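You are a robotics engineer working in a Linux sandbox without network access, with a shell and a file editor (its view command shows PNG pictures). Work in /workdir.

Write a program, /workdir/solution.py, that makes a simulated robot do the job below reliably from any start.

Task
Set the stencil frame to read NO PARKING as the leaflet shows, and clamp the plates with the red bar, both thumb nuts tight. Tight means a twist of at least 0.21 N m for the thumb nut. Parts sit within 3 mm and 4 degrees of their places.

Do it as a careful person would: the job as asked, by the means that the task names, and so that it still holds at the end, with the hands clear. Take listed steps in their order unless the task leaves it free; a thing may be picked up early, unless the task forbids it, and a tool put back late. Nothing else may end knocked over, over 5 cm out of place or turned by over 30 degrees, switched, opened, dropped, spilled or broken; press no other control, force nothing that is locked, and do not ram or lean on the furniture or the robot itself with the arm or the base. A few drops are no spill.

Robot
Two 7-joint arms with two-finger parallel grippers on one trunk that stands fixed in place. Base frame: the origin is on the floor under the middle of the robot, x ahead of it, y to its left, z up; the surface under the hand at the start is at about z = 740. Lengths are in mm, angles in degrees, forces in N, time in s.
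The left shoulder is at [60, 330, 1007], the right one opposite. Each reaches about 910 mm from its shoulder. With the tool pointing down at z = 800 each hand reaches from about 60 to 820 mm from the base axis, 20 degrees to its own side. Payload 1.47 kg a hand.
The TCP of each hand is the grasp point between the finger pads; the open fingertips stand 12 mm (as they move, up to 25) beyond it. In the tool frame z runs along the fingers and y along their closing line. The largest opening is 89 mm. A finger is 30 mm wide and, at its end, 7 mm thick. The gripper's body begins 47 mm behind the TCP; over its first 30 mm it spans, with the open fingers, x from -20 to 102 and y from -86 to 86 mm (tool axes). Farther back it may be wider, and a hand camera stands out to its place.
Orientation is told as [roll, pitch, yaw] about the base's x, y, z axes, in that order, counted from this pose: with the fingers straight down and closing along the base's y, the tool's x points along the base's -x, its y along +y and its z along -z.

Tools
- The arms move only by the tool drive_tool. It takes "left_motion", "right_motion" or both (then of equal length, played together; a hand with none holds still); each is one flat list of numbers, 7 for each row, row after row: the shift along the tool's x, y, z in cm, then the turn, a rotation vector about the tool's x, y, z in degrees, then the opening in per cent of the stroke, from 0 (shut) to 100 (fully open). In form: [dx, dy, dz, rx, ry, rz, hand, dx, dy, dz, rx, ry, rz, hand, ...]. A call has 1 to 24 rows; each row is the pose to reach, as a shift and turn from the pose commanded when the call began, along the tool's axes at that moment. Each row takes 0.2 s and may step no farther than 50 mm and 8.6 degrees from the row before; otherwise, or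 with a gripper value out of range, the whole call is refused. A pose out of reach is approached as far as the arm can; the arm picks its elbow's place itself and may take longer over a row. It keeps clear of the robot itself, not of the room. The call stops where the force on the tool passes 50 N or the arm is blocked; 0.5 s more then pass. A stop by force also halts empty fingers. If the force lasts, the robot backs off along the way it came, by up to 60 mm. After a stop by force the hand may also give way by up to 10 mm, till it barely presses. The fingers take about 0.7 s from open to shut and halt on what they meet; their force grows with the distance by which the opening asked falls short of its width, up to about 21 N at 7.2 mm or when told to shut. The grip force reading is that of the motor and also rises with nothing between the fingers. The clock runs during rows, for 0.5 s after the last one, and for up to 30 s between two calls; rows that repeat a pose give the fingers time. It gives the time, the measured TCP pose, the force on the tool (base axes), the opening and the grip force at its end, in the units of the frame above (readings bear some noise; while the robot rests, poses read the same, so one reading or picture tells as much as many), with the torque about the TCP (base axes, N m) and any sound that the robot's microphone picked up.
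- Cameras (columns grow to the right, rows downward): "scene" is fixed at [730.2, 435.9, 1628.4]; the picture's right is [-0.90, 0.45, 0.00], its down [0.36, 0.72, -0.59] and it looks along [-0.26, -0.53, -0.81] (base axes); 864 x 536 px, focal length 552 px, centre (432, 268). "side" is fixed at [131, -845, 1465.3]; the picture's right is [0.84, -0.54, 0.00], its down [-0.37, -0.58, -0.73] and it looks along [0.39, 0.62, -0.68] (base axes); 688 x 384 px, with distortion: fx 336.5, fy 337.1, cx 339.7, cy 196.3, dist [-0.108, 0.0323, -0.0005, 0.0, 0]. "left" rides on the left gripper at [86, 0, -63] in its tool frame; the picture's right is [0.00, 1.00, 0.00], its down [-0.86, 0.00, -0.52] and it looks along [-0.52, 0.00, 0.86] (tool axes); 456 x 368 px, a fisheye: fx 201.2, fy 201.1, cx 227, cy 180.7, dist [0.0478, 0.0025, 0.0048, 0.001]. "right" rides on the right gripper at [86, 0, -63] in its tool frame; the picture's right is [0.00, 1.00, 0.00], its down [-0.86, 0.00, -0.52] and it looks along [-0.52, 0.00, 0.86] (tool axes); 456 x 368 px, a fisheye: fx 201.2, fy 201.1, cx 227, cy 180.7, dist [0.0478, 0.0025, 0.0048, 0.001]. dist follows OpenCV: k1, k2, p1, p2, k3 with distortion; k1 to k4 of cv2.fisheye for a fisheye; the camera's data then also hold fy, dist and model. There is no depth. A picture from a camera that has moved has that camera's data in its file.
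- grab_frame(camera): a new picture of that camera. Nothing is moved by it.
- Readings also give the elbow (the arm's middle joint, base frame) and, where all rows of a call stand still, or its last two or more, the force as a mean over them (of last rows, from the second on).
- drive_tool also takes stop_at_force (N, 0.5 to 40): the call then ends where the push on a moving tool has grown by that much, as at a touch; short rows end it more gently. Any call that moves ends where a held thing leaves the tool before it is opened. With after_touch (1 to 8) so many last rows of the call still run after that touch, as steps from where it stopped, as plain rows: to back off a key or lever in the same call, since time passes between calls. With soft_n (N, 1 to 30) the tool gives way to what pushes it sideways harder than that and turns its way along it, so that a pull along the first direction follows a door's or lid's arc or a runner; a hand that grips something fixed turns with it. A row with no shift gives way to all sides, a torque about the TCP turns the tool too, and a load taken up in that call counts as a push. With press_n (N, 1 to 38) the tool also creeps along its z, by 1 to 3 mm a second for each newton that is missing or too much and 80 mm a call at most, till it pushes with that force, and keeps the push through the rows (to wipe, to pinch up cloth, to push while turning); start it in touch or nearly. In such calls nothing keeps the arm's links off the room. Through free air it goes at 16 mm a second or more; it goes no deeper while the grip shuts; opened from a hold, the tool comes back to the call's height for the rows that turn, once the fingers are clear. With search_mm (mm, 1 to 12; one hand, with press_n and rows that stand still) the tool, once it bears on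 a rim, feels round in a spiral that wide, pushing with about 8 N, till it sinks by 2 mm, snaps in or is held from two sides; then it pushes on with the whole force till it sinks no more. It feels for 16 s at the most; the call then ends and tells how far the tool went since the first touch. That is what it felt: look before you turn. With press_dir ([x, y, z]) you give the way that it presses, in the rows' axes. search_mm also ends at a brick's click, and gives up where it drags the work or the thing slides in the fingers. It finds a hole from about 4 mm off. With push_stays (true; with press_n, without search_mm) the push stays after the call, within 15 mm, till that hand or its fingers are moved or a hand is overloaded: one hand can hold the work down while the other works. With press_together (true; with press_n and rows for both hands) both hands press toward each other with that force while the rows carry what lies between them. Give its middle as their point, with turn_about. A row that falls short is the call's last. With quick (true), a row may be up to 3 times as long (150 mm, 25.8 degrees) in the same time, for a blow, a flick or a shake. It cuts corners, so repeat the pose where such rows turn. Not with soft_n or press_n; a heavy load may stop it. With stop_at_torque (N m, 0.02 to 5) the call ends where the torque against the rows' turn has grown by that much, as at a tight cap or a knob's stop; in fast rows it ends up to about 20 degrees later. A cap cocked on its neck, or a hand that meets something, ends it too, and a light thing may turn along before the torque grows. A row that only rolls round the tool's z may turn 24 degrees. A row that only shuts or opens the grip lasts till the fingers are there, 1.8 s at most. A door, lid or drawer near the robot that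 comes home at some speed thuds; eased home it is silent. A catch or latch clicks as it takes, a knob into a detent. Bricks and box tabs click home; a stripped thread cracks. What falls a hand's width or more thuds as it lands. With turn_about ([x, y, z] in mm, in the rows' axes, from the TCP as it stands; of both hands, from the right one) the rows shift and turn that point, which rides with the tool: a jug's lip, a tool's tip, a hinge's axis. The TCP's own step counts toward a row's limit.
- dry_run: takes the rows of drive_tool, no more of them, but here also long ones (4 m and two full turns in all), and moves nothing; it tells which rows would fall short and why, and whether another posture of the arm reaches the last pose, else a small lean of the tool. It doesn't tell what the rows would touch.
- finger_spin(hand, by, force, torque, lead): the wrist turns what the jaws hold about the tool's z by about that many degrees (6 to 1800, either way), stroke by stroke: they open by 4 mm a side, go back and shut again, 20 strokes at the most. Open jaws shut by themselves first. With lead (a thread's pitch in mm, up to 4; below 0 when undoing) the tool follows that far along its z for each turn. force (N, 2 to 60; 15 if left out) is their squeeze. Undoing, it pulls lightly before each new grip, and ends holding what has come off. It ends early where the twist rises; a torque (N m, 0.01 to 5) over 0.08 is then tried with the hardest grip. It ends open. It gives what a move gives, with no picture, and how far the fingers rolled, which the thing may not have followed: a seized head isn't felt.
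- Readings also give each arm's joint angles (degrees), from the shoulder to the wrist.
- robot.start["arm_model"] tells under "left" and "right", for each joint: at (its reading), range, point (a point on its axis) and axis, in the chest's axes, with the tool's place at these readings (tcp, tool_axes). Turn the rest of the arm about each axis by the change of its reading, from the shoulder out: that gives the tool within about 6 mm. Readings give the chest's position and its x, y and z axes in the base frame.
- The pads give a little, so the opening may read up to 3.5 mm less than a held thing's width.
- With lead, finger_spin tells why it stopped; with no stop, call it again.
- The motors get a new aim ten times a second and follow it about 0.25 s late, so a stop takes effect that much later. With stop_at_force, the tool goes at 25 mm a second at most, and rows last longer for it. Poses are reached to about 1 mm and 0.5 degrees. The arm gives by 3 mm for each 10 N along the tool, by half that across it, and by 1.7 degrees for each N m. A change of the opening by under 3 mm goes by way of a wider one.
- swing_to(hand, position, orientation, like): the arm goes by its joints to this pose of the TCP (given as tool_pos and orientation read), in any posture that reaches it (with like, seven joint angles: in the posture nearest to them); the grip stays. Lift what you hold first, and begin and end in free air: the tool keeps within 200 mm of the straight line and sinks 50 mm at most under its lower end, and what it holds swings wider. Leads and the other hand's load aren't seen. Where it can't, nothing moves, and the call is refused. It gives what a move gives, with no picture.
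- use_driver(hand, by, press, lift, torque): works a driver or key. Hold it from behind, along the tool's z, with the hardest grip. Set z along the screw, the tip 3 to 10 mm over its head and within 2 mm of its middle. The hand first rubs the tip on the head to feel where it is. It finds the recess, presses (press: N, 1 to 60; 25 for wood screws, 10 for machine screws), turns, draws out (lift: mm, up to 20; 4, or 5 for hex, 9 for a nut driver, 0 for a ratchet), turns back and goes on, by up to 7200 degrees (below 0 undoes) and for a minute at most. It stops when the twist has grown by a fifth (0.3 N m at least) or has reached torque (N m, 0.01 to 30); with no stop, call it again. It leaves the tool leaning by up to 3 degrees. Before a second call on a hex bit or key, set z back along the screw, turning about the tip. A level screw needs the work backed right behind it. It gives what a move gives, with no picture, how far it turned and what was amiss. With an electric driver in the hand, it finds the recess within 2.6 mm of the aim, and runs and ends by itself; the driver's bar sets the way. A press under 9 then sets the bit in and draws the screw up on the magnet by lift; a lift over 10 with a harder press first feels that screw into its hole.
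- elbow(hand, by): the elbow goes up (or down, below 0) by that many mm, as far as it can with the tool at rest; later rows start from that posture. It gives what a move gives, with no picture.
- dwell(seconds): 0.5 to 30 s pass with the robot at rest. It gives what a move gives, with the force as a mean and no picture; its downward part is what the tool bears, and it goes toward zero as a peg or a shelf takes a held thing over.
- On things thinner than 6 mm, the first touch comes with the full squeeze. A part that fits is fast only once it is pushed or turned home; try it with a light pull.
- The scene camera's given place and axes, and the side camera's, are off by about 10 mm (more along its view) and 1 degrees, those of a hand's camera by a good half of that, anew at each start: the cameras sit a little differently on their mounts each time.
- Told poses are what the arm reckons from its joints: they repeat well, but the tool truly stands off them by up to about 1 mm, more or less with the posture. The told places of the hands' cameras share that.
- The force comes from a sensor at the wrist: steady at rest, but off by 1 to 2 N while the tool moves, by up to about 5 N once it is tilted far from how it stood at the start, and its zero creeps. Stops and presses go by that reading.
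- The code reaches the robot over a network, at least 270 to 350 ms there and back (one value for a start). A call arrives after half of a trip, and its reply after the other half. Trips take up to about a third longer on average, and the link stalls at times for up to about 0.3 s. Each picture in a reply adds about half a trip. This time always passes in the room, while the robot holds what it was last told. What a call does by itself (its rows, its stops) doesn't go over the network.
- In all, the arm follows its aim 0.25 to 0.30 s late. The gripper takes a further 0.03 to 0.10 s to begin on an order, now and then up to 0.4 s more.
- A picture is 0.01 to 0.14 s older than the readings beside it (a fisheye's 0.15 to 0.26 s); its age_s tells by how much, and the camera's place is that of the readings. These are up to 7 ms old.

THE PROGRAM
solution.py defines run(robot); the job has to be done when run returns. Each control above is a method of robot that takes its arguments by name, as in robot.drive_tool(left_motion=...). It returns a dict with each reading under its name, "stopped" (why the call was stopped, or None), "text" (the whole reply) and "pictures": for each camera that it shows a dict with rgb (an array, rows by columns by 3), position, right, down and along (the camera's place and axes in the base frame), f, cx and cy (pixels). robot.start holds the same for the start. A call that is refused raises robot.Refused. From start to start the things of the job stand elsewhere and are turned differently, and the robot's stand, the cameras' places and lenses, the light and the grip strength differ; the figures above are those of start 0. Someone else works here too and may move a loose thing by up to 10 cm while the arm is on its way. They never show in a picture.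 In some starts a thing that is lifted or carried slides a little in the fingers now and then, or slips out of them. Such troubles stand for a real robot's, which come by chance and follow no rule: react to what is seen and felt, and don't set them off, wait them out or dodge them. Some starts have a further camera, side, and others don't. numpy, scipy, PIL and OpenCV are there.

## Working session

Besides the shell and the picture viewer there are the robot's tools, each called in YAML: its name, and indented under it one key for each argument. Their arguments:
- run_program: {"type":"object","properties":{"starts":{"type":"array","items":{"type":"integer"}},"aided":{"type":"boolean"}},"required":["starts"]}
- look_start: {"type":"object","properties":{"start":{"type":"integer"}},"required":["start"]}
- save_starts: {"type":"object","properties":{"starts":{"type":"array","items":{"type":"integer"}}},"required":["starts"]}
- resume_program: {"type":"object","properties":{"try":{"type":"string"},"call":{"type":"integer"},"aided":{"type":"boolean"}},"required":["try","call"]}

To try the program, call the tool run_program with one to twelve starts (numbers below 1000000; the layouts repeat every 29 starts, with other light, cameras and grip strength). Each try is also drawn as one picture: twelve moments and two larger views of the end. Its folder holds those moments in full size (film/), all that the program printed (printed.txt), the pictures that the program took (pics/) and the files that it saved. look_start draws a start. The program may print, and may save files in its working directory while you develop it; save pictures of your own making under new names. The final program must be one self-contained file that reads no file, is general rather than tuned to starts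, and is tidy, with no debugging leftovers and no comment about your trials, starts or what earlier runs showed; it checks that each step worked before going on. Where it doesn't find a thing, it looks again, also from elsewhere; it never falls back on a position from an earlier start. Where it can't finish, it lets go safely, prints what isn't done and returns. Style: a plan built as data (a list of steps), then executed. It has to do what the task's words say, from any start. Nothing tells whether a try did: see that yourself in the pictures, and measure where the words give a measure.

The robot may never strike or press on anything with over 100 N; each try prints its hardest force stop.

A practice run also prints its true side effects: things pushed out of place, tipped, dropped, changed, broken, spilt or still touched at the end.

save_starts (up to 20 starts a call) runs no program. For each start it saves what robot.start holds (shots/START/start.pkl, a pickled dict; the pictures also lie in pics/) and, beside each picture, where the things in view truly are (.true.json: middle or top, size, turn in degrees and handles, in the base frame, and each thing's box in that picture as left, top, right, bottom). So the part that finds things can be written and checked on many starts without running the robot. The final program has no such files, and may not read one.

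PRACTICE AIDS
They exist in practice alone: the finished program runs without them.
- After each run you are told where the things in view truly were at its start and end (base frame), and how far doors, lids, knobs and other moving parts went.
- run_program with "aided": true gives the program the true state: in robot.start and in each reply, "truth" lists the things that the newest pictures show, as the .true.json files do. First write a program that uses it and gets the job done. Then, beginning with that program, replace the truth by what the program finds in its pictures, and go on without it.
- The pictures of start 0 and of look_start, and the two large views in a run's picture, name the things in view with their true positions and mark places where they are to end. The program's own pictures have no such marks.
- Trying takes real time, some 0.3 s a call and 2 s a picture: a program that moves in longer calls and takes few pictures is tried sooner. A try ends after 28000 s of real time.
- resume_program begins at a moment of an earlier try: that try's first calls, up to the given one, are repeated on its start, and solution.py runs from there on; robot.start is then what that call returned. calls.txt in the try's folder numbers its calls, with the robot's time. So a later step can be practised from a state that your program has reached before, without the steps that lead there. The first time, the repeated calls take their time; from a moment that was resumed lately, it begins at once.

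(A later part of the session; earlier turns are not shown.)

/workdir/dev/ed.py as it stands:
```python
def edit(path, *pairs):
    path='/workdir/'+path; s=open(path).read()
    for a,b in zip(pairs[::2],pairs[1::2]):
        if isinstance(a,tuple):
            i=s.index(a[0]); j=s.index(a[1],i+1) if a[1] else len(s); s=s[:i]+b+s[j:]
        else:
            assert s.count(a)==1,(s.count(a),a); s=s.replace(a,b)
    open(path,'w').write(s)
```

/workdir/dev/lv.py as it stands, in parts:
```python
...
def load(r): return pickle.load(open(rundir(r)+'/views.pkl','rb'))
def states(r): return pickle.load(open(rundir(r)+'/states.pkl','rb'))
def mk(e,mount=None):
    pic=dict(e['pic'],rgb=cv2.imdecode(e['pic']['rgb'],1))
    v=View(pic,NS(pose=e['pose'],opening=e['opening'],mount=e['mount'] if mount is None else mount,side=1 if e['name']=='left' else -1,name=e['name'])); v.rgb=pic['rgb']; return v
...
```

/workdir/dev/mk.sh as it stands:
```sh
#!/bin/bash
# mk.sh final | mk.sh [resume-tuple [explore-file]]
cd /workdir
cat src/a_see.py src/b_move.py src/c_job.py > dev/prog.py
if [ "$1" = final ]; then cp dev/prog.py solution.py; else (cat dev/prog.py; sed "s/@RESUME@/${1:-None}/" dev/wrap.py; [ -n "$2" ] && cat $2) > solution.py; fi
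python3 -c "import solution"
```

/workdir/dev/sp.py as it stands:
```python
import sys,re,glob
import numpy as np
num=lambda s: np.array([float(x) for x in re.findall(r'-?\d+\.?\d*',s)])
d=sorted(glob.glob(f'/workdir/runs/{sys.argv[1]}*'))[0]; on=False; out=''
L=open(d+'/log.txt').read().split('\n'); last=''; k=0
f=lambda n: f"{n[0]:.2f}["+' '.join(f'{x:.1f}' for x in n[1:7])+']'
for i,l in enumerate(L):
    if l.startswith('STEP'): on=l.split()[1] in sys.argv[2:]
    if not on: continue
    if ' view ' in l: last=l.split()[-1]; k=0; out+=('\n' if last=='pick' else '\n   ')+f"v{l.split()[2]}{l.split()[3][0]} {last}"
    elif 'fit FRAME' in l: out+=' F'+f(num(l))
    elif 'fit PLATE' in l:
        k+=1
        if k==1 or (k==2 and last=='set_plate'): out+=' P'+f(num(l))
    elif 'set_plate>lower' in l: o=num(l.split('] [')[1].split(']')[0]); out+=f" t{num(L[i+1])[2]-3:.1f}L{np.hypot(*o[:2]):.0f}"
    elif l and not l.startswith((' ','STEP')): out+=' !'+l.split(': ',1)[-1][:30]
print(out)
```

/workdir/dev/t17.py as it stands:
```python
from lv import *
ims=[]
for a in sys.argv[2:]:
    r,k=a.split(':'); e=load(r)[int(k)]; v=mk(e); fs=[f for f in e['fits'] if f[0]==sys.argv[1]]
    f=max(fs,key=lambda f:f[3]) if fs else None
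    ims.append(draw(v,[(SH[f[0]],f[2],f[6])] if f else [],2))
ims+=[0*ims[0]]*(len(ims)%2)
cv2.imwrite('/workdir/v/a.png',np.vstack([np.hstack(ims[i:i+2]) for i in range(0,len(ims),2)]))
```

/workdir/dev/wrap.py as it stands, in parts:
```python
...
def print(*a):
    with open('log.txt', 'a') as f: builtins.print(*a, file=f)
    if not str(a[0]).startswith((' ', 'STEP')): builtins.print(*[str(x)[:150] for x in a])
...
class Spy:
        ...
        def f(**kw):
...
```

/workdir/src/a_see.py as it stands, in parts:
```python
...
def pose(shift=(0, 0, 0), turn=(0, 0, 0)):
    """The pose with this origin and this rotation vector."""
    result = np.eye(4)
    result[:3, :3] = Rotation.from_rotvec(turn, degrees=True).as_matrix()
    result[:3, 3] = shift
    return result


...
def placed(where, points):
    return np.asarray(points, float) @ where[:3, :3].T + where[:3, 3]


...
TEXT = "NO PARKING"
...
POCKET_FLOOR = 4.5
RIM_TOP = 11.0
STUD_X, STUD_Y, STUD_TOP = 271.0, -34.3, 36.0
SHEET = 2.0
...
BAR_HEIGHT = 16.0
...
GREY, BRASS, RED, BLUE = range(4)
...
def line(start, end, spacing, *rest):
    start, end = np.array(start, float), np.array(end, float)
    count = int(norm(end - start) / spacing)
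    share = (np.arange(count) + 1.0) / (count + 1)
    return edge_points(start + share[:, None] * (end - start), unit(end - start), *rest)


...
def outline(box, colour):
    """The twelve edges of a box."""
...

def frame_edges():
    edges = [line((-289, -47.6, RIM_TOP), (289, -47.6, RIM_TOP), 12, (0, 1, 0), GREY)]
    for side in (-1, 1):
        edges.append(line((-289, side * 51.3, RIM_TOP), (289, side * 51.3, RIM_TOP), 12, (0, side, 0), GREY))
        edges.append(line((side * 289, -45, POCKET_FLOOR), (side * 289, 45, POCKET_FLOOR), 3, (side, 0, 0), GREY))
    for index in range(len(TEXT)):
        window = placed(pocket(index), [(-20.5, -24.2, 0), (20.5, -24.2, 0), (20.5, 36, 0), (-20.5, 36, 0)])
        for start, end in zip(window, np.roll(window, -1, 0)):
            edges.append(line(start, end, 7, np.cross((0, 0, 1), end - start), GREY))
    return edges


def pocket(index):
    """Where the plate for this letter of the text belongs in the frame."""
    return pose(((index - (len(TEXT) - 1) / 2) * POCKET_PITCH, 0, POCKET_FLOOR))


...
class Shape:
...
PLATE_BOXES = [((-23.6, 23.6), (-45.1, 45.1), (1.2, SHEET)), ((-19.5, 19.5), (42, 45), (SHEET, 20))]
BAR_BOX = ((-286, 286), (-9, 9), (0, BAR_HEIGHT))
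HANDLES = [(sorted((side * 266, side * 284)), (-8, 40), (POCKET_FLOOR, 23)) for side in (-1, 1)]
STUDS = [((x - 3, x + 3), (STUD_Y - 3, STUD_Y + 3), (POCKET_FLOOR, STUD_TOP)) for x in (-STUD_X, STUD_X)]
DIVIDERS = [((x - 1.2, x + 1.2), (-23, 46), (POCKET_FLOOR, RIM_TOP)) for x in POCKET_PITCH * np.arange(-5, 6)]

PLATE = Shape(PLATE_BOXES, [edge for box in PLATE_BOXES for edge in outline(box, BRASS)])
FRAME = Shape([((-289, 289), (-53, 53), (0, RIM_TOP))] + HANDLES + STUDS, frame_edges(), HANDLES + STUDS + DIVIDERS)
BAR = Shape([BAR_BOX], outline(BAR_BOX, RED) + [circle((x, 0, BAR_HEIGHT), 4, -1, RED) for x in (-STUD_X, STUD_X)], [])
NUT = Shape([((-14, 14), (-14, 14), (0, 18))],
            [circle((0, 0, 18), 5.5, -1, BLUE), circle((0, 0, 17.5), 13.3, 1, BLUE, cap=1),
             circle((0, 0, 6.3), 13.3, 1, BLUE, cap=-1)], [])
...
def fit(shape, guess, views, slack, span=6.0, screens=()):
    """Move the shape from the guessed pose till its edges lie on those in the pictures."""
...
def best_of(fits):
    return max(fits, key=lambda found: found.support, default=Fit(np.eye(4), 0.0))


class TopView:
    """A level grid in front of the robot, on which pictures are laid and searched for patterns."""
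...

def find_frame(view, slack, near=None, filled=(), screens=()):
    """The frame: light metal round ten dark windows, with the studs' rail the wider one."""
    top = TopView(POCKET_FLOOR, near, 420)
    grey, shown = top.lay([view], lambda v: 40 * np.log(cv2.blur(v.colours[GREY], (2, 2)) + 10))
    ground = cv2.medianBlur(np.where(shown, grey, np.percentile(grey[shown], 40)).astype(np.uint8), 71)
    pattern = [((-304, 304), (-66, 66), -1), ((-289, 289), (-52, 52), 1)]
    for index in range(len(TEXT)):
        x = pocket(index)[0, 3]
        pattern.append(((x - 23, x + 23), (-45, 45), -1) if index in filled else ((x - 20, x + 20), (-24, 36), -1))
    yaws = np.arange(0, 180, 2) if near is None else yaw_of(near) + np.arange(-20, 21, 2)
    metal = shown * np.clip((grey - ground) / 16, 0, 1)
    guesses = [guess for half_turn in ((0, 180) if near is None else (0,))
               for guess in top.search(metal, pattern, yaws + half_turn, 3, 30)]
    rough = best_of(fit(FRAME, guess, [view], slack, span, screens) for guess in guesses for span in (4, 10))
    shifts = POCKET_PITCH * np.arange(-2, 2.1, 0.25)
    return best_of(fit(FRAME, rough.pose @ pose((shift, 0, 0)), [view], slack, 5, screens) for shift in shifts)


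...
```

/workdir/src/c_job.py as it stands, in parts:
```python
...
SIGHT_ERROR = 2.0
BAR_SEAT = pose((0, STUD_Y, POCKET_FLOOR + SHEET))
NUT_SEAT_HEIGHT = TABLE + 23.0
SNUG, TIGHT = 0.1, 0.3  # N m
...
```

View /workdir/v/a.png

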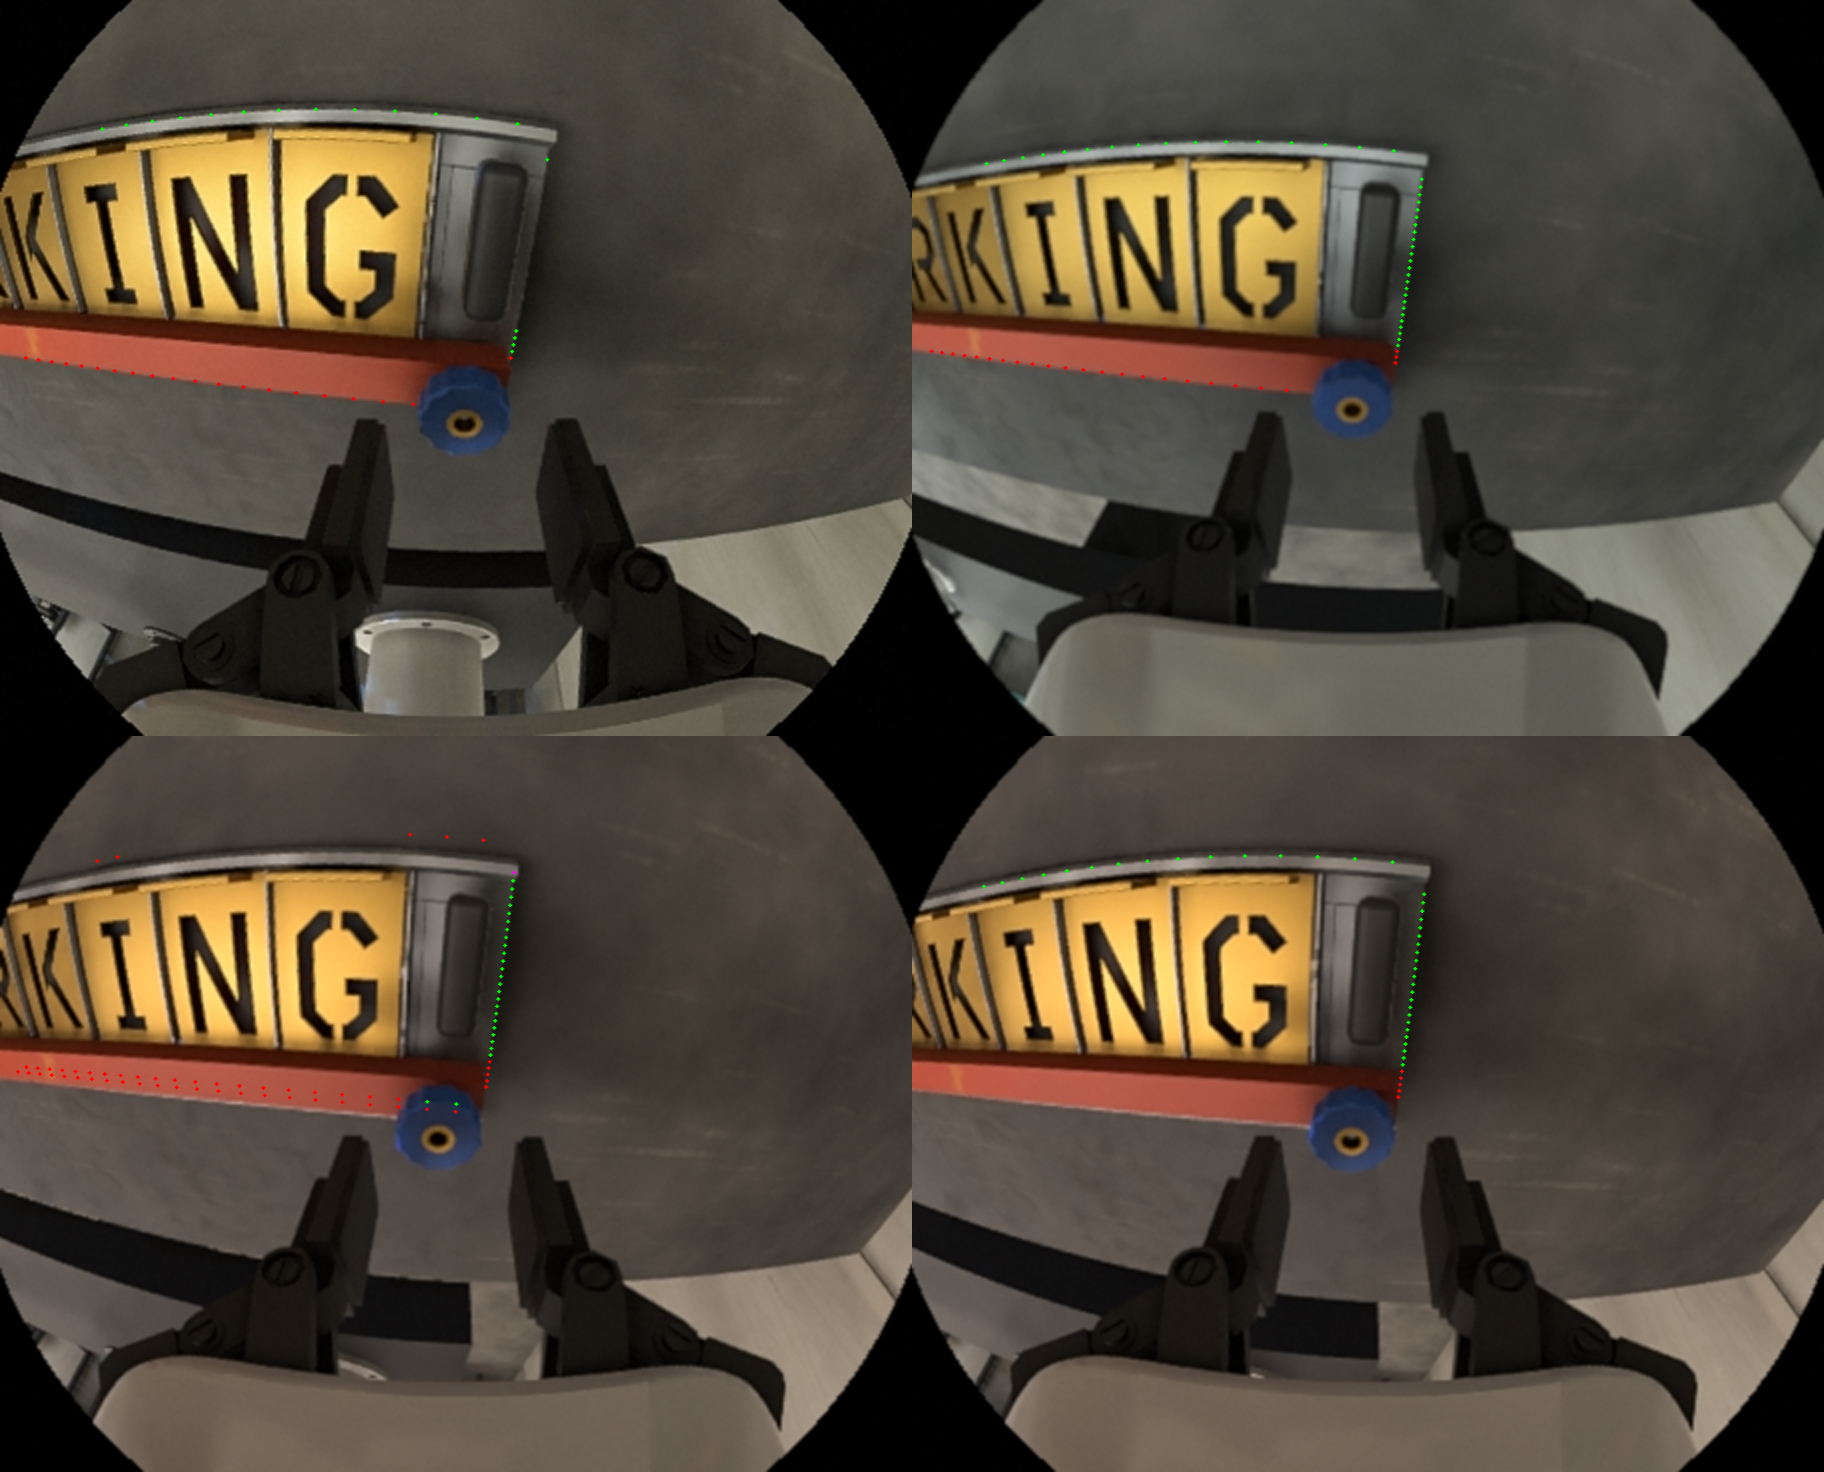

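```bash
cd /workdir/dev; grep -h "^ mounts\|^ frame" ../runs/015_start{5,18,6,25,16}/log.txt ../runs/01[14]_start5/log.txt | cut -c1-150; python3 sp.py 015_start5 6 7 8 9 10 11; python3 sp.py 015_start18 3 8 10 11
```

```text
 mounts [ 3.61 -5.13 -4.12 -0.13  0.1  -0.07] [-0.61  5.57 -4.1   0.48  0.17 -0.1 ]
 frame [ 559.66 -143.79  740.      0.      0.    -89.1 ] leaflet [ 831.77  -55.7   744.49   59.42    0.75 -100.61]
 mounts [ 0.3  -0.01 -1.67 -0.36  0.08 -0.28] [ 6.61 11.38  0.36  1.   -0.48 -0.63]
 frame [ 446.89 -143.4   740.      0.      0.    -88.34] leaflet [ 715.58 -227.68  757.54   61.23   -5.26  -91.57]
 mounts [-7.95 -0.09 17.79 -0.7  -0.86 -0.27] [ 1.74  3.38  6.15 -0.39  0.42  0.06]
 frame [513.74  35.75 740.     0.     0.   -89.78] leaflet [764.8   19.49 744.19  60.63   0.33 -84.58]
 mounts [ 2.26 -4.81  7.82  0.22  1.03 -0.28] [ 4.07  8.06 -4.25  1.13 -0.63 -0.55]
 frame [ 495.87 -140.62  740.      0.      0.    -88.55] leaflet [ 778.48 -187.99  743.88   61.27   -0.11  -85.06]
 mounts [-3.25  1.92  1.73  0.07 -0.38  0.68] [-2.96 -1.53 -0.37  0.42  0.35 -0.22]
 frame [541.88 -29.53 740.     0.     0.   -90.52] leaflet [822.72 -50.85 745.05  60.3    0.65 -87.27]
 mounts [ 3.69 -5.28 -4.08 -0.13  0.06  0.  ] [-1.52  4.61 -2.98  0.42  0.46  0.22]
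 frame [ 560.23 -143.29  740.      0.      0.    -89.21] leaflet [ 832.33  -56.55  746.17   59.74    0.38 -100.38]
 mounts [ 3.94 -4.92 -4.28 -0.09 -0.01 -0.1 ] [-1.45  4.42 -3.12  0.35  0.44  0.29]
 frame [ 560.49 -143.27  740.      0.      0.    -89.21] leaflet [ 832.45  -56.65  746.1    59.42    0.41 -100.14]

v23r pick P1.00[0.3 1.5 -0.2 0.0 0.1 0.3]
   v24r carry P0.94[-0.1 0.9 -0.1 0.1 -0.1 -0.1] F0.96[1.3 0.5 -0.0 0.0 0.1 0.0] t0.1L0
   v25r set_plate P1.00[-0.4 0.2 0.2 -0.1 0.0 0.0]
v26l pick P0.97[-0.1 0.2 0.5 -0.1 -0.1 -0.0]
   v27l carry P1.00[-1.5 0.0 0.3 -0.1 -1.2 0.1] F0.88[-3.3 -0.5 0.4 -0.0 -0.1 0.0] t6.4L9 t1.5L9
   v28l set_plate P0.98[3.6 -0.6 0.1 -0.0 -0.0 0.0]
v29r pick P1.00[0.9 0.8 -0.0 0.0 0.0 0.4]
   v30r carry P0.94[-0.1 0.8 -1.3 -0.0 -0.1 -0.1] F0.78[0.1 0.5 0.2 -0.0 0.0 0.1] F0.78[0.0 0.6 0.2 0.0 0.0 0.1] t9.2L15 t9.1L15 t9.5L15 t9.4L15 t9.2L15
   v31r set_plate P0.81[-2.2 -0.1 0.0 -0.0 -0.0 0.2] P0.97[-1.3 -0.4 2.2 -1.3 10.1 -0.4] !the plate does not lie in its 
v32r pick P0.90[-1.8 0.3 0.0 0.0 0.0 0.4]
   v33r look_round !the part does not lie where it
   v34l seek
   v35l seek
   v36l seek
   v37l seek
v38r pick P0.89[-1.8 -0.1 -0.1 0.0 0.0 -1.7]
   v39r look_round !the part does not lie where it
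v40r pick P0.87[-1.9 0.8 0.0 -0.0 0.0 -0.3]
   v41r carry P0.93[0.3 1.0 -0.5 0.1 -1.2 -0.1] F0.89[-0.4 0.6 0.3 -0.0 0.1 -0.0] t5.8L4 t-0.0L4
   v42r set_plate P0.85[4.0 -0.5 0.1 -0.0 0.0 -0.5] P0.92[3.5 -0.6 -0.3 -0.7 3.0 -1.0]
v43r pick P1.00[0.8 -1.9 -0.1 -0.0 0.1 0.3]
   v44r carry P0.94[0.0 1.0 -0.4 0.1 -0.4 -0.1] F0.80[-1.0 0.8 0.4 -0.0 0.0 0.0] t5.5L0 t5.5L0 t5.3L0 t5.6L0 t5.4L0
   v45r set_plate P0.82[-0.8 -0.2 0.0 -0.0 -0.0 -0.6] P1.00[-1.2 -0.1 4.0 0.1 8.4 -0.6] !the plate does not lie in its 
v46r pick P0.83[-1.9 -0.1 -0.0 0.0 0.0 0.2]
   v47r carry P0.93[0.6 0.9 -0.8 -0.1 -1.5 -0.0] F0.73[-1.2 0.5 0.6 -0.0 0.0 0.0] t5.6L3 t5.3L3 t5.3L3 t5.6L3 t5.4L3
   v48r set_plate P0.82[-0.4 0.1 0.0 -0.0 -0.0 0.2] P1.00[-1.3 0.3 4.9 0.7 9.0 0.7] !the plate does not lie in its 
v49r pick P0.87[-2.0 -0.4 0.0 -0.0 0.0 -0.4]
   v50r carry P0.94[1.8 0.9 -2.2 0.0 -2.2 -0.1] F0.81[-1.2 0.4 0.4 -0.0 0.0 0.1] t5.8L2 t6.0L2 t6.0L2 t6.0L2 t6.0L2
   v51r set_plate P0.83[-0.8 -0.5 0.0 -0.0 -0.0 0.4] P0.97[-1.0 -0.6 3.9 0.0 9.1 0.2] !the plate does not lie in its 
v52r pick P0.88[-1.5 -0.0 -0.0 0.0 0.0 0.2]
   v53r carry P0.94[0.6 1.0 -0.8 -0.1 -0.9 -0.0] F0.96[2.1 0.1 0.0 -0.0 0.1 0.1] t-0.1L1
   v54r set_plate P0.93[1.7 -0.2 0.2 -0.1 0.0 -0.2]
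v55r pick P1.00[-4.3 0.1 -0.2 0.0 0.0 0.7]
   v56r carry P0.96[0.2 1.0 -0.6 0.0 0.0 -0.1] F0.64[-2.2 0.4 0.3 -0.0 0.0 0.1] t5.5L15 t5.3L15 t5.5L15 t5.4L15 t5.4L15
   v57r set_plate P0.79[-0.6 -0.3 0.0 -0.0 -0.0 -0.2] P1.00[0.2 -0.5 3.4 -0.5 11.6 -0.3] !the plate does not lie in its 
v58r pick P0.87[-3.0 0.5 -0.0 0.0 0.0 0.1]
   v59r carry P0.96[-0.1 1.0 -1.6 0.1 -4.3 -0.0] F0.78[-0.2 0.6 0.5 -0.0 0.0 -0.0] t5.8L1 t-0.2L1
   v60r set_plate P0.85[4.2 -0.6 0.1 -0.0 0.0 -0.0] P0.92[4.4 -0.9 -2.1 -2.4 3.5 -1.2]
v61r pick P1.00[0.2 1.1 -0.2 0.0 0.1 0.3]
   v62r carry P0.96[0.5 1.0 -0.1 -0.1 -0.0 -0.1] F0.76[-2.8 0.3 0.1 0.0 0.0 0.1] t5.8L10 t5.8L10 t5.8L10 t5.8L10 t5.7L10
   v63r set_plate P0.82[-0.2 0.3 0.0 -0.0 -0.0 -0.2] P0.80[0.4 0.3 3.8 -0.3 11.4 -0.3]

v13r pick P1.00[2.1 5.5 -0.1 -0.0 0.1 -0.0]
   v14r carry P0.93[2.3 0.2 -1.7 -0.2 0.0 0.2] F0.98[2.5 2.4 0.4 -0.0 0.1 0.4] t3.8L0
   v15r set_plate P0.77[-0.2 -0.0 0.1 -0.0 -0.0 -1.2] P0.96[-3.5 0.1 3.2 -0.6 10.3 -1.5] !the plate does not lie in its 
v16l pick P0.91[-0.5 -1.3 0.0 -0.0 0.0 0.2]
   v17l carry P0.88[-3.1 -0.8 -0.1 0.2 7.2 0.0] F0.99[-1.4 -0.5 0.4 -0.0 -0.1 -0.1] t0.9L12
   v18l set_plate P1.00[-0.4 0.3 0.2 -0.0 -0.0 0.3]
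v32r pick P1.00[2.0 -0.2 0.1 -0.0 -0.0 0.4]
   v33r carry P0.93[1.1 0.2 0.3 -0.1 -0.1 0.2] F0.96[1.4 0.2 0.9 -0.0 0.0 0.3] t3.9L0
   v34r set_plate P0.79[0.4 0.5 0.0 -0.0 -0.0 -1.1] P0.99[-2.2 0.5 2.2 -1.3 9.2 -1.8] !the plate does not lie in its 
v35r pick P0.79[-2.5 -0.7 -0.0 -0.0 0.0 1.0]
   v36r carry P1.00[-0.4 1.6 2.5 -0.3 -0.9 -0.1] F0.97[1.8 0.6 1.1 -0.1 0.0 0.3] t-1.0L9
   v37r set_plate P0.90[1.4 0.1 0.1 -0.0 0.0 -0.1]
v41r pick P1.00[2.3 2.9 0.1 -0.0 0.0 -0.1]
   v42r carry P0.93[1.8 0.2 -2.3 0.2 -0.2 0.1] F0.81[2.8 -0.2 0.9 -0.1 -0.1 0.7] t3.3L0
   v43r set_plate P0.81[-0.2 0.1 0.0 -0.0 0.0 -1.0] P0.99[-2.9 0.1 2.4 -0.8 9.2 -1.4] !the plate does not lie in its 
v44r pick P0.79[-2.2 -0.6 -0.0 -0.0 0.0 0.4]
   v45r carry P0.96[1.0 1.6 0.2 -0.1 -1.1 -0.1] F0.87[2.1 -0.1 1.1 -0.1 -0.1 0.6] t5.1L9 t-0.9L9
   v46r set_plate P0.94[1.7 -0.4 0.0 0.0 0.0 -0.4]
v47r pick P1.00[5.4 3.5 -0.1 -0.0 0.1 0.5]
   v48r carry P0.93[1.8 0.1 -2.3 -0.1 -0.4 0.2] F0.89[2.1 -0.3 0.5 -0.0 -0.0 0.5] t3.3L0
   v49r set_plate P0.83[-2.5 0.6 0.0 -0.0 -0.0 -1.1] P1.00[-2.3 0.6 3.6 -0.3 9.8 -1.4] !the plate does not lie in its 
v50r pick P0.79[-2.5 -0.7 0.0 -0.0 0.0 0.4]
   v51r carry P0.93[1.4 0.1 2.0 -0.2 -2.0 0.2] F0.98[2.2 1.4 0.9 -0.0 -0.1 0.1] t3.5L3
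   v52r set_plate P0.96[-1.2 -1.0 -0.3 0.1 -0.0 -0.2]
```

```bash
cd /workdir/dev && python3 t17.py FRAME 015_start5:27 015_start5:44 015_start5:62 015_start18:33
```

```text
(no output)
```

View /workdir/v/a.png

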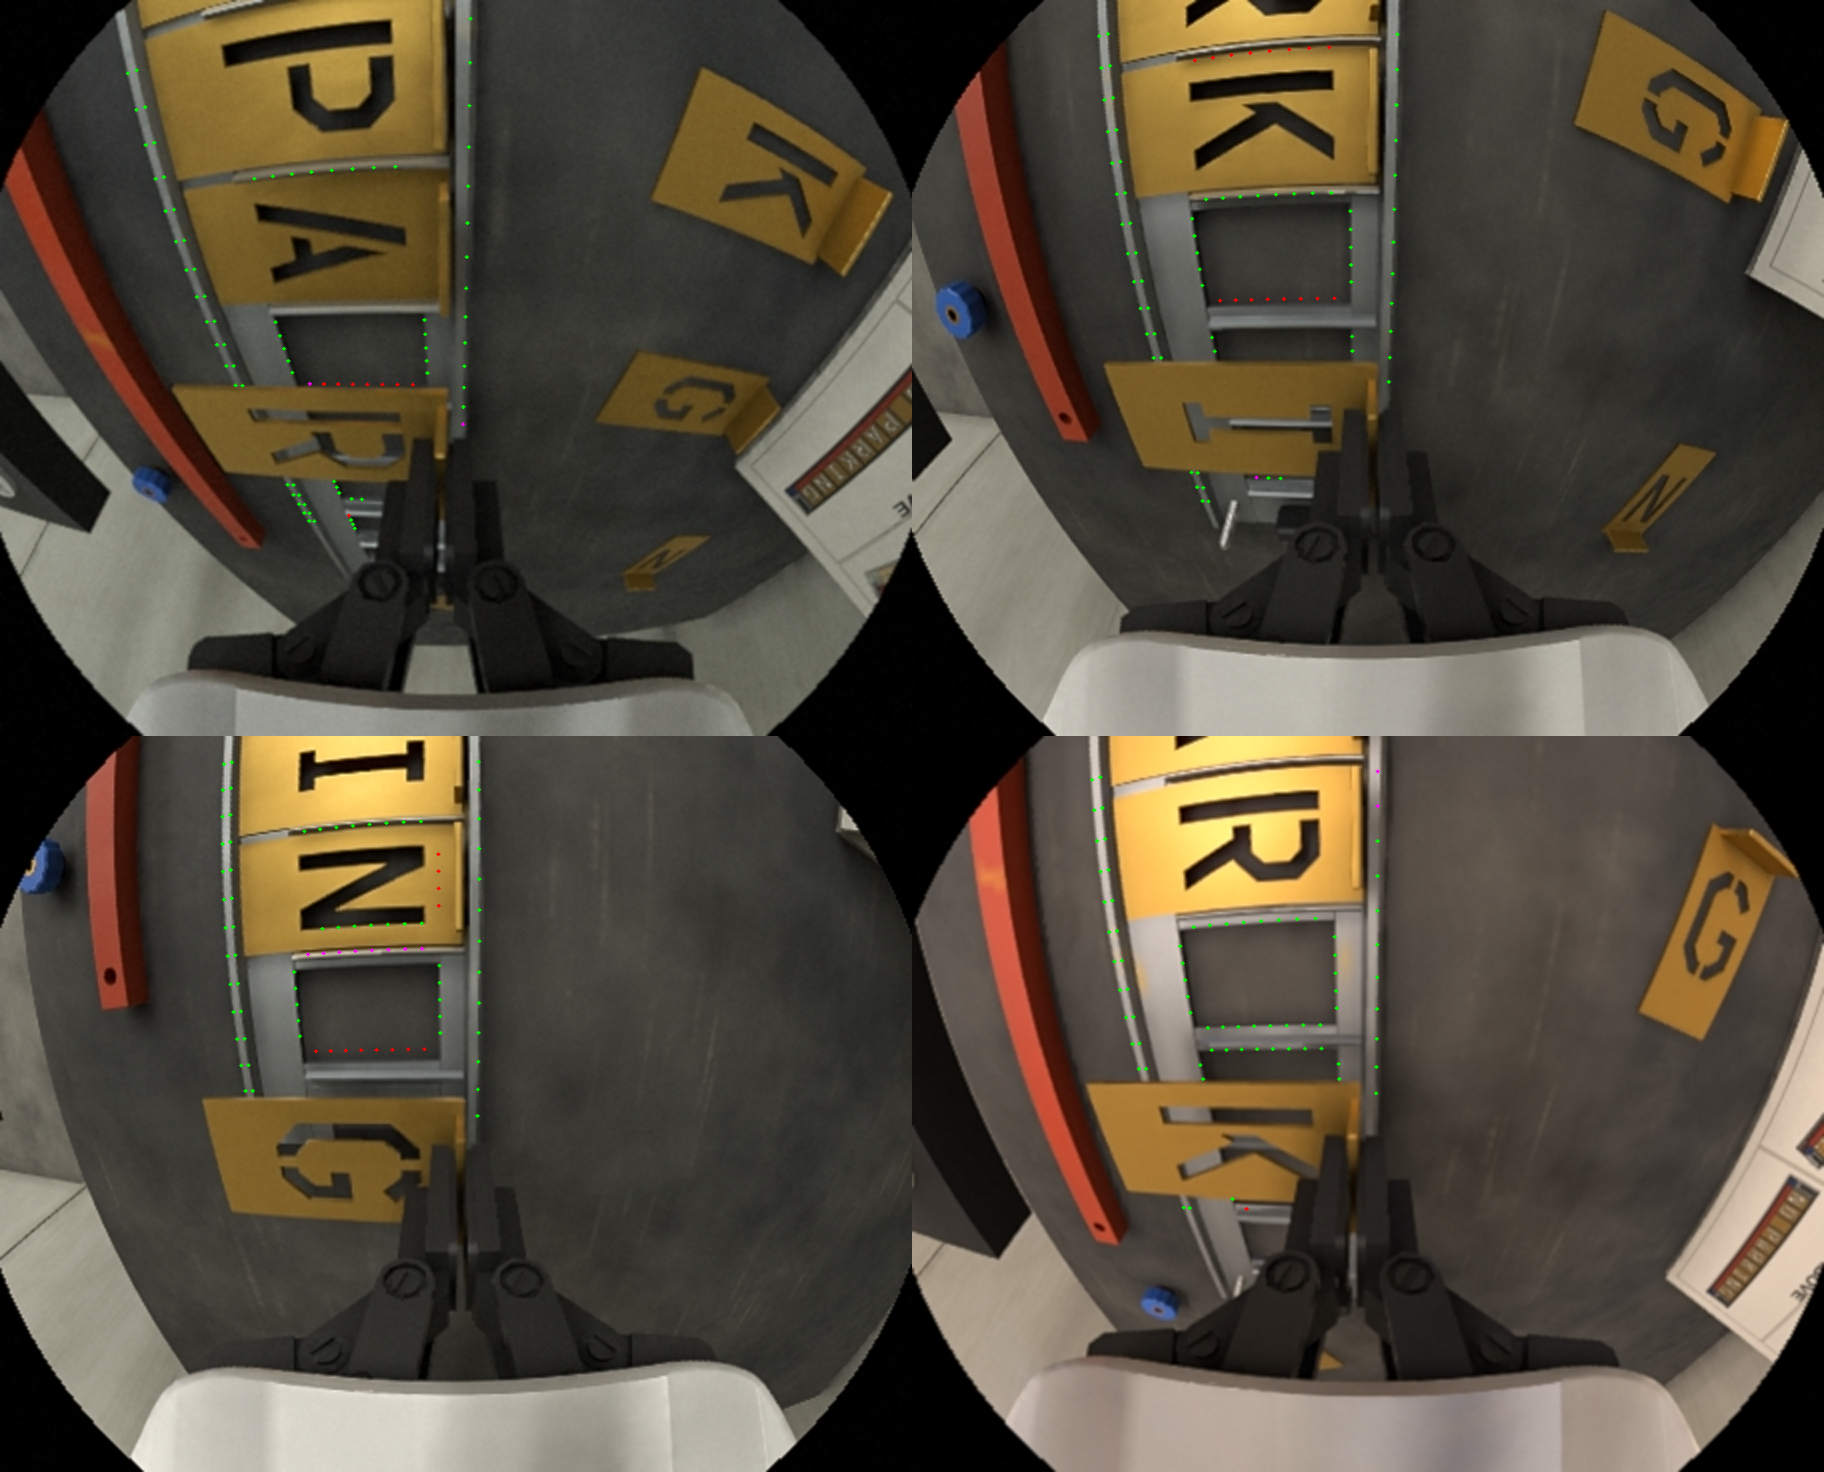

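```bash
cd /workdir/dev && python3 - <<'E'
from ed import edit
edit('src/a_see.py',
("def frame_edges():","def pocket("),"",
"FRAME = Shape([((-289, 289), (-53, 53), (0, RIM_TOP))] + HANDLES + STUDS, frame_edges(), HANDLES + STUDS + DIVIDERS)\n","",
"\nPLATE = Shape(PLATE_BOXES,",
'''

def assembly(fitted):
    """The frame with these parts in it: plates by their place in the text, and "bar"."""
    clamped = "bar" in fitted
    front = -20 if clamped else -45
    edges = [line((-289, 51.3, RIM_TOP), (289, 51.3, RIM_TOP), 8, (0, 1, 0), GREY)]
    edges += [line((x, front, POCKET_FLOOR), (x, 45, POCKET_FLOOR), 3, (x, 0, 0), GREY) for x in (-289, 289)]
    screens = HANDLES + STUDS + DIVIDERS
    if clamped:
        screens.append(BAR_BOX + BAR_SEAT[:3, 3:])
        edges += outline(screens[-1], RED)
    else:
        edges += [line((-289, y, RIM_TOP), (289, y, RIM_TOP), 12, (0, y + 50, 0), GREY) for y in (-51.3, -47.6)]
    for index in range(len(TEXT)):
        if index in fitted:
            screens.append(PLATE_BOXES[1] + pocket(index)[:3, 3:])
            for x in PLATE_BOXES[0][0]:
                edges.append(line(*placed(pocket(index), [(x, front, 1.6), (x, 40, 1.6)]), 8, (x, 0, 0), BRASS))
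        else:
            window = placed(pocket(index), [(-20.5, -24.2, 0), (20.5, -24.2, 0), (20.5, 36, 0), (-20.5, 36, 0)])
            for start, end in zip(window, np.roll(window, -1, 0)):
                edges.append(line(start, end, 7, np.cross((0, 0, 1), end - start), GREY))
    return Shape([((-289, 289), (-53, 53), (0, RIM_TOP))] + HANDLES + STUDS, edges, screens)


FRAME = assembly(())
PLATE = Shape(PLATE_BOXES,''',
"BAR_BOX = ((-286, 286), (-9, 9), (0, BAR_HEIGHT))\n","BAR_BOX = ((-286, 286), (-9, 9), (0, BAR_HEIGHT))\nBAR_SEAT = pose((0, STUD_Y, POCKET_FLOOR + SHEET))\n",
"def find_frame(view, slack, near=None, filled=(), screens=()):","def find_frame(view, slack, near=None, fitted=(), screens=()):",
"if index in filled else","if index in fitted else",
"    top = TopView(POCKET_FLOOR, near, 420)\n","    top, shape = TopView(POCKET_FLOOR, near, 420), assembly(fitted)\n",
"best_of(fit(FRAME, guess, [view], slack, span","best_of(fit(shape, guess, [view], slack, span",
"best_of(fit(FRAME, rough.pose","best_of(fit(shape, rough.pose")
edit('src/c_job.py',"BAR_SEAT = pose((0, STUD_Y, POCKET_FLOOR + SHEET))\n","")
E
./mk.sh; cat > t18.py <<'E'
from lv import *
from multiprocessing import Pool
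SL=(3, 3, 0.7, 0.15, 0.15, 0.5)
def cases(r):
    L=load(r); S=states(r); F=S[2]['frame']
    for i,e in enumerate(L):
        fs=[f for f in e['fits'] if f[0] in('FRAME','?')]
        if not fs or e['who'] in('survey','locate_frame'): continue
        n=max(k for k in S if S[k]['calls']<e['call']); fitted=set(S[n]['fitted'])
        if e['who']=='carry' and n==12: continue
        # keep the screens that do not lie in the frame (loose, held) and the nuts
        scr=[(w,b) for w,b in fs[0][6] if b==NUT.boxes or not (np.all(np.abs(placed(inv(F),w[:3,3])-(0,0,4))<(260,45,10)))]
        yield i,e,n,fitted,scr,F
def one(d):
    r=d.split('/')[-1]; out=[]
    for i,e,n,fitted,scr,F in cases(r):
        v=mk(e); sh=assembly(fitted)
        g=fit(sh,F,[v],SL,5,scr); eye=placed(inv(F),v.tool[:3,3])[0]
        d=placed(inv(F)@g.pose,(eye,0,0))-(eye,0,0)
        alts=[fit(sh,g.pose@pose(s),[v],SL,5,scr) for s in ((4,0,0),(-4,0,0),(0,4,0),(0,-4,0),(9,0,0),(-9,0,0),(0,9,0),(0,-9,0))]
        wrong=max([a.support for a in alts if norm(placed(inv(g.pose)@a.pose,(eye,0,0))-(eye,0,0))>1.5],default=0)
        out.append((r,i,n,e['name'][0],e['who'],g.support,g.crosswise,*d,wrong))
    return out
if __name__=='__main__':
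    R=sum(Pool(2).map(one,sorted(glob.glob('/workdir/runs/01[145]*'))),[])
    pickle.dump(R,open('/tmp/t18.pkl','wb'))
    for name,k in (('plates',range(2,12)),('check',[12]),('bar',[13]),('nuts',range(14,23))):
        A=np.array([x[5:] for x in R if x[2] in k]); print(name,len(A)); print(np.percentile(A,[0,2,16,50,84,98,100],axis=0))
    for x in R:
        if x[5]<.8 or x[-1]>x[5]-.03: print(x[:5],np.array(x[5:]))
E
python3 t18.py | cut -c1-150 | head -90
```

```text
plates 465
[[ 0.66 20.   -2.71 -2.4  -2.07  0.4 ]
 [ 0.76 24.   -1.76 -1.23 -0.83  0.55]
 [ 0.86 30.   -0.71 -0.54 -0.03  0.62]
 [ 0.96 37.    0.23 -0.02  0.28  0.69]
 [ 0.99 42.    0.93  0.47  0.55  0.8 ]
 [ 1.   52.    2.48  1.31  1.04  0.86]
 [ 1.   59.    3.41  2.3   1.59  0.9 ]]
check 76
[[ 0.8  35.   -1.07 -1.86 -0.33  0.58]
 [ 0.82 43.   -0.96 -1.64 -0.31  0.59]
 [ 0.86 62.   -0.41 -0.79  0.15  0.6 ]
 [ 0.93 72.   -0.03 -0.15  0.57  0.62]
 [ 0.97 78.    0.76  0.51  0.96  0.66]
 [ 0.99 88.    1.24  0.87  1.27  0.68]
 [ 0.99 90.    1.45  1.35  1.37  0.69]]
bar 58
[[ 0.87 42.   -2.14 -1.54  0.1   0.59]
 [ 0.89 47.42 -1.85 -1.38  0.2   0.66]
 [ 0.93 55.   -0.91 -0.66  0.43  0.74]
 [ 0.98 57.   -0.28  0.03  0.87  0.82]
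 [ 1.   60.76  0.41  0.94  1.45  0.87]
 [ 1.   64.    1.26  1.48  1.73  0.92]
 [ 1.   64.    1.34  1.5   1.81  0.92]]
nuts 459
[[ 0.31 11.   -2.01 -7.63 -2.66  0.32]
 [ 0.72 13.   -1.59 -4.4  -1.96  0.62]
 [ 0.8  26.28 -0.43 -2.78 -0.85  0.67]
 [ 0.88 37.    0.35 -1.01  0.66  0.7 ]
 [ 0.97 45.    1.05  0.11  1.82  0.73]
 [ 1.   50.    4.53  2.    3.06  0.8 ]
 [ 1.   50.    5.01  3.17  3.17  0.96]]
('011_start10', 66, 17, 'r', 'sight_nut') [ 0.8  35.    0.81 -1.8   1.15  0.73]
('011_start2', 60, 16, 'r', 'sight_nut') [ 0.8  35.    0.81 -1.65 -0.47  0.64]
('011_start2', 66, 19, 'r', 'sight_nut') [ 0.79 27.    1.33 -3.01 -0.69  0.65]
('011_start28', 58, 15, 'l', 'sight_nut') [ 0.79 31.   -0.24 -0.81 -0.17  0.67]
('011_start28', 61, 16, 'r', 'sight_nut') [ 0.78 34.    1.11 -2.22 -0.8   0.66]
('011_start28', 62, 17, 'r', 'sight_nut') [ 0.8  30.    1.05 -2.25 -0.37  0.73]
('011_start28', 63, 17, 'r', 'sight_nut') [ 0.8  30.    0.97 -2.47 -0.66  0.73]
('011_start28', 64, 17, 'r', 'sight_nut') [ 0.79 29.    1.34 -2.56 -0.57  0.72]
('011_start28', 66, 18, 'l', 'sight_nut') [ 0.78 28.   -0.44 -0.48 -1.48  0.72]
('011_start28', 67, 19, 'r', 'sight_nut') [ 0.77 24.    1.05 -2.76 -0.86  0.72]
('011_start28', 68, 19, 'r', 'sight_nut') [ 0.78 27.    0.94 -2.93 -0.76  0.73]
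('011_start28', 69, 20, 'l', 'sight_nut') [ 0.78 30.   -0.8  -0.32 -1.51  0.73]
('011_start28', 70, 20, 'l', 'sight_nut') [ 0.79 28.   -0.73 -0.67 -1.55  0.72]
('014_start1', 60, 16, 'r', 'sight_nut') [ 0.78 33.    1.27 -2.19 -1.33  0.71]
('014_start1', 63, 17, 'r', 'sight_nut') [ 0.4  37.    0.46  2.1   2.73  0.81]
('014_start11', 76, 19, 'r', 'sight_nut') [ 0.78 24.   -0.11 -3.07  0.35  0.63]
('014_start13', 21, 5, 'l', 'set_plate') [ 0.74 30.    0.09  0.31 -0.31  0.62]
('014_start13', 24, 5, 'l', 'set_plate') [ 0.73 28.   -0.16  0.3  -0.32  0.63]
('014_start13', 27, 5, 'l', 'set_plate') [ 0.74 29.    0.14  0.31 -0.44  0.63]
('014_start13', 30, 5, 'l', 'set_plate') [ 0.73 30.   -0.1   0.26 -0.22  0.63]
('014_start13', 57, 10, 'r', 'set_plate') [ 0.79 37.    1.48 -0.05  0.95  0.62]
('014_start17', 21, 5, 'l', 'set_plate') [ 0.75 23.   -0.69 -0.15  0.09  0.66]
('014_start17', 30, 8, 'r', 'set_plate') [ 0.75 29.    0.72 -0.02 -0.18  0.61]
('014_start17', 39, 11, 'r', 'set_plate') [ 0.7  25.    1.01  0.36 -0.    0.55]
('014_start17', 51, 15, 'l', 'sight_nut') [ 0.8  16.    0.09 -0.9  -0.83  0.68]
('014_start17', 56, 16, 'r', 'sight_nut') [ 0.75 15.    1.16 -2.75 -1.08  0.66]
('014_start4', 28, 6, 'r', 'set_plate') [ 0.76 31.    0.46 -0.25 -0.07  0.64]
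('014_start4', 34, 8, 'r', 'set_plate') [ 0.76 38.    0.05 -0.81  0.03  0.61]
('014_start4', 37, 9, 'r', 'set_plate') [ 0.66 20.   -0.41 -0.94  0.16  0.61]
('014_start4', 71, 20, 'l', 'sight_nut') [ 0.8  30.    0.37 -0.48  0.52  0.84]
('014_start5', 12, 2, 'l', 'set_plate') [ 0.76 30.    0.86 -1.35  0.72  0.53]
('014_start6', 15, 3, 'r', 'set_plate') [ 0.78 28.    0.09  0.51 -0.54  0.61]
('014_start6', 20, 4, 'l', 'set_plate') [ 0.8  26.    1.47  0.12  0.34  0.65]
('014_start7', 39, 11, 'r', 'set_plate') [ 0.75 40.   -0.26  0.14  0.76  0.55]
('014_start9', 57, 14, 'l', 'carry') [ 0.8  34.   -0.07 -1.3  -1.68  0.85]
('014_start9', 58, 14, 'l', 'sight_nut') [ 0.78 28.   -0.17 -1.21 -1.44  0.66]
('014_start9', 59, 15, 'l', 'sight_nut') [ 0.8  26.   -0.07 -1.02 -1.5   0.91]
('014_start9', 60, 15, 'l', 'sight_nut') [ 0.8  26.   -0.2  -1.17 -1.31  0.91]
('014_start9', 61, 15, 'l', 'sight_nut') [ 0.79 26.   -0.37 -1.54 -1.2   0.9 ]
('014_start9', 69, 18, 'l', 'sight_nut') [ 0.79 26.   -1.27 -1.68 -2.56  0.91]
('014_start9', 72, 20, 'l', 'sight_nut') [ 0.76 25.   -0.78 -1.36 -2.38  0.69]
('014_start9', 73, 20, 'l', 'sight_nut') [ 0.76 25.   -0.86 -1.4  -2.66  0.93]
('015_start15', 71, 16, 'r', 'carry') [ 0.8  36.    1.06  0.19 -1.    0.73]
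('015_start15', 72, 16, 'r', 'sight_nut') [ 0.79 34.    0.87 -0.03 -0.58  0.67]
('015_start15', 77, 18, 'l', 'sight_nut') [ 0.79 29.    0.82 -3.74 -1.48  0.73]
('015_start15', 78, 18, 'l', 'sight_nut') [ 0.8  30.    0.61 -3.92 -1.42  0.72]
('015_start15', 81, 20, 'l', 'sight_nut') [ 0.79 28.    0.7  -3.94 -1.54  0.71]
('015_start15', 82, 20, 'l', 'sight_nut') [ 0.78 28.    0.49 -3.98 -1.68  0.7 ]
('015_start16', 68, 16, 'r', 'carry') [ 0.37 22.    1.71 -0.87 -0.24  0.34]
('015_start16', 69, 16, 'r', 'sight_nut') [ 0.77 32.    5.01  2.31 -0.54  0.72]
('015_start18', 73, 16, 'r', 'sight_nut') [ 0.32 31.    1.59  2.76  3.08  0.69]
('015_start18', 79, 16, 'r', 'carry') [ 0.31 15.    1.34  2.16 -0.27  0.32]
('015_start18', 80, 16, 'r', 'sight_nut') [ 0.7  24.    0.54  3.17 -0.48  0.68]
('015_start18', 81, 17, 'r', 'sight_nut') [ 0.72 23.    0.54  3.11 -0.33  0.73]
('015_start18', 82, 17, 'r', 'sight_nut') [ 0.68 21.    0.3   2.57 -0.36  0.73]
('015_start18', 83, 17, 'r', 'sight_nut') [ 0.72 35.   -0.35  1.44  2.51  0.74]
('015_start18', 86, 19, 'r', 'sight_nut') [ 0.77 23.    0.08  2.35 -0.72  0.75]
('015_start18', 87, 19, 'r', 'sight_nut') [ 0.77 23.    0.47  2.11 -0.88  0.74]
```

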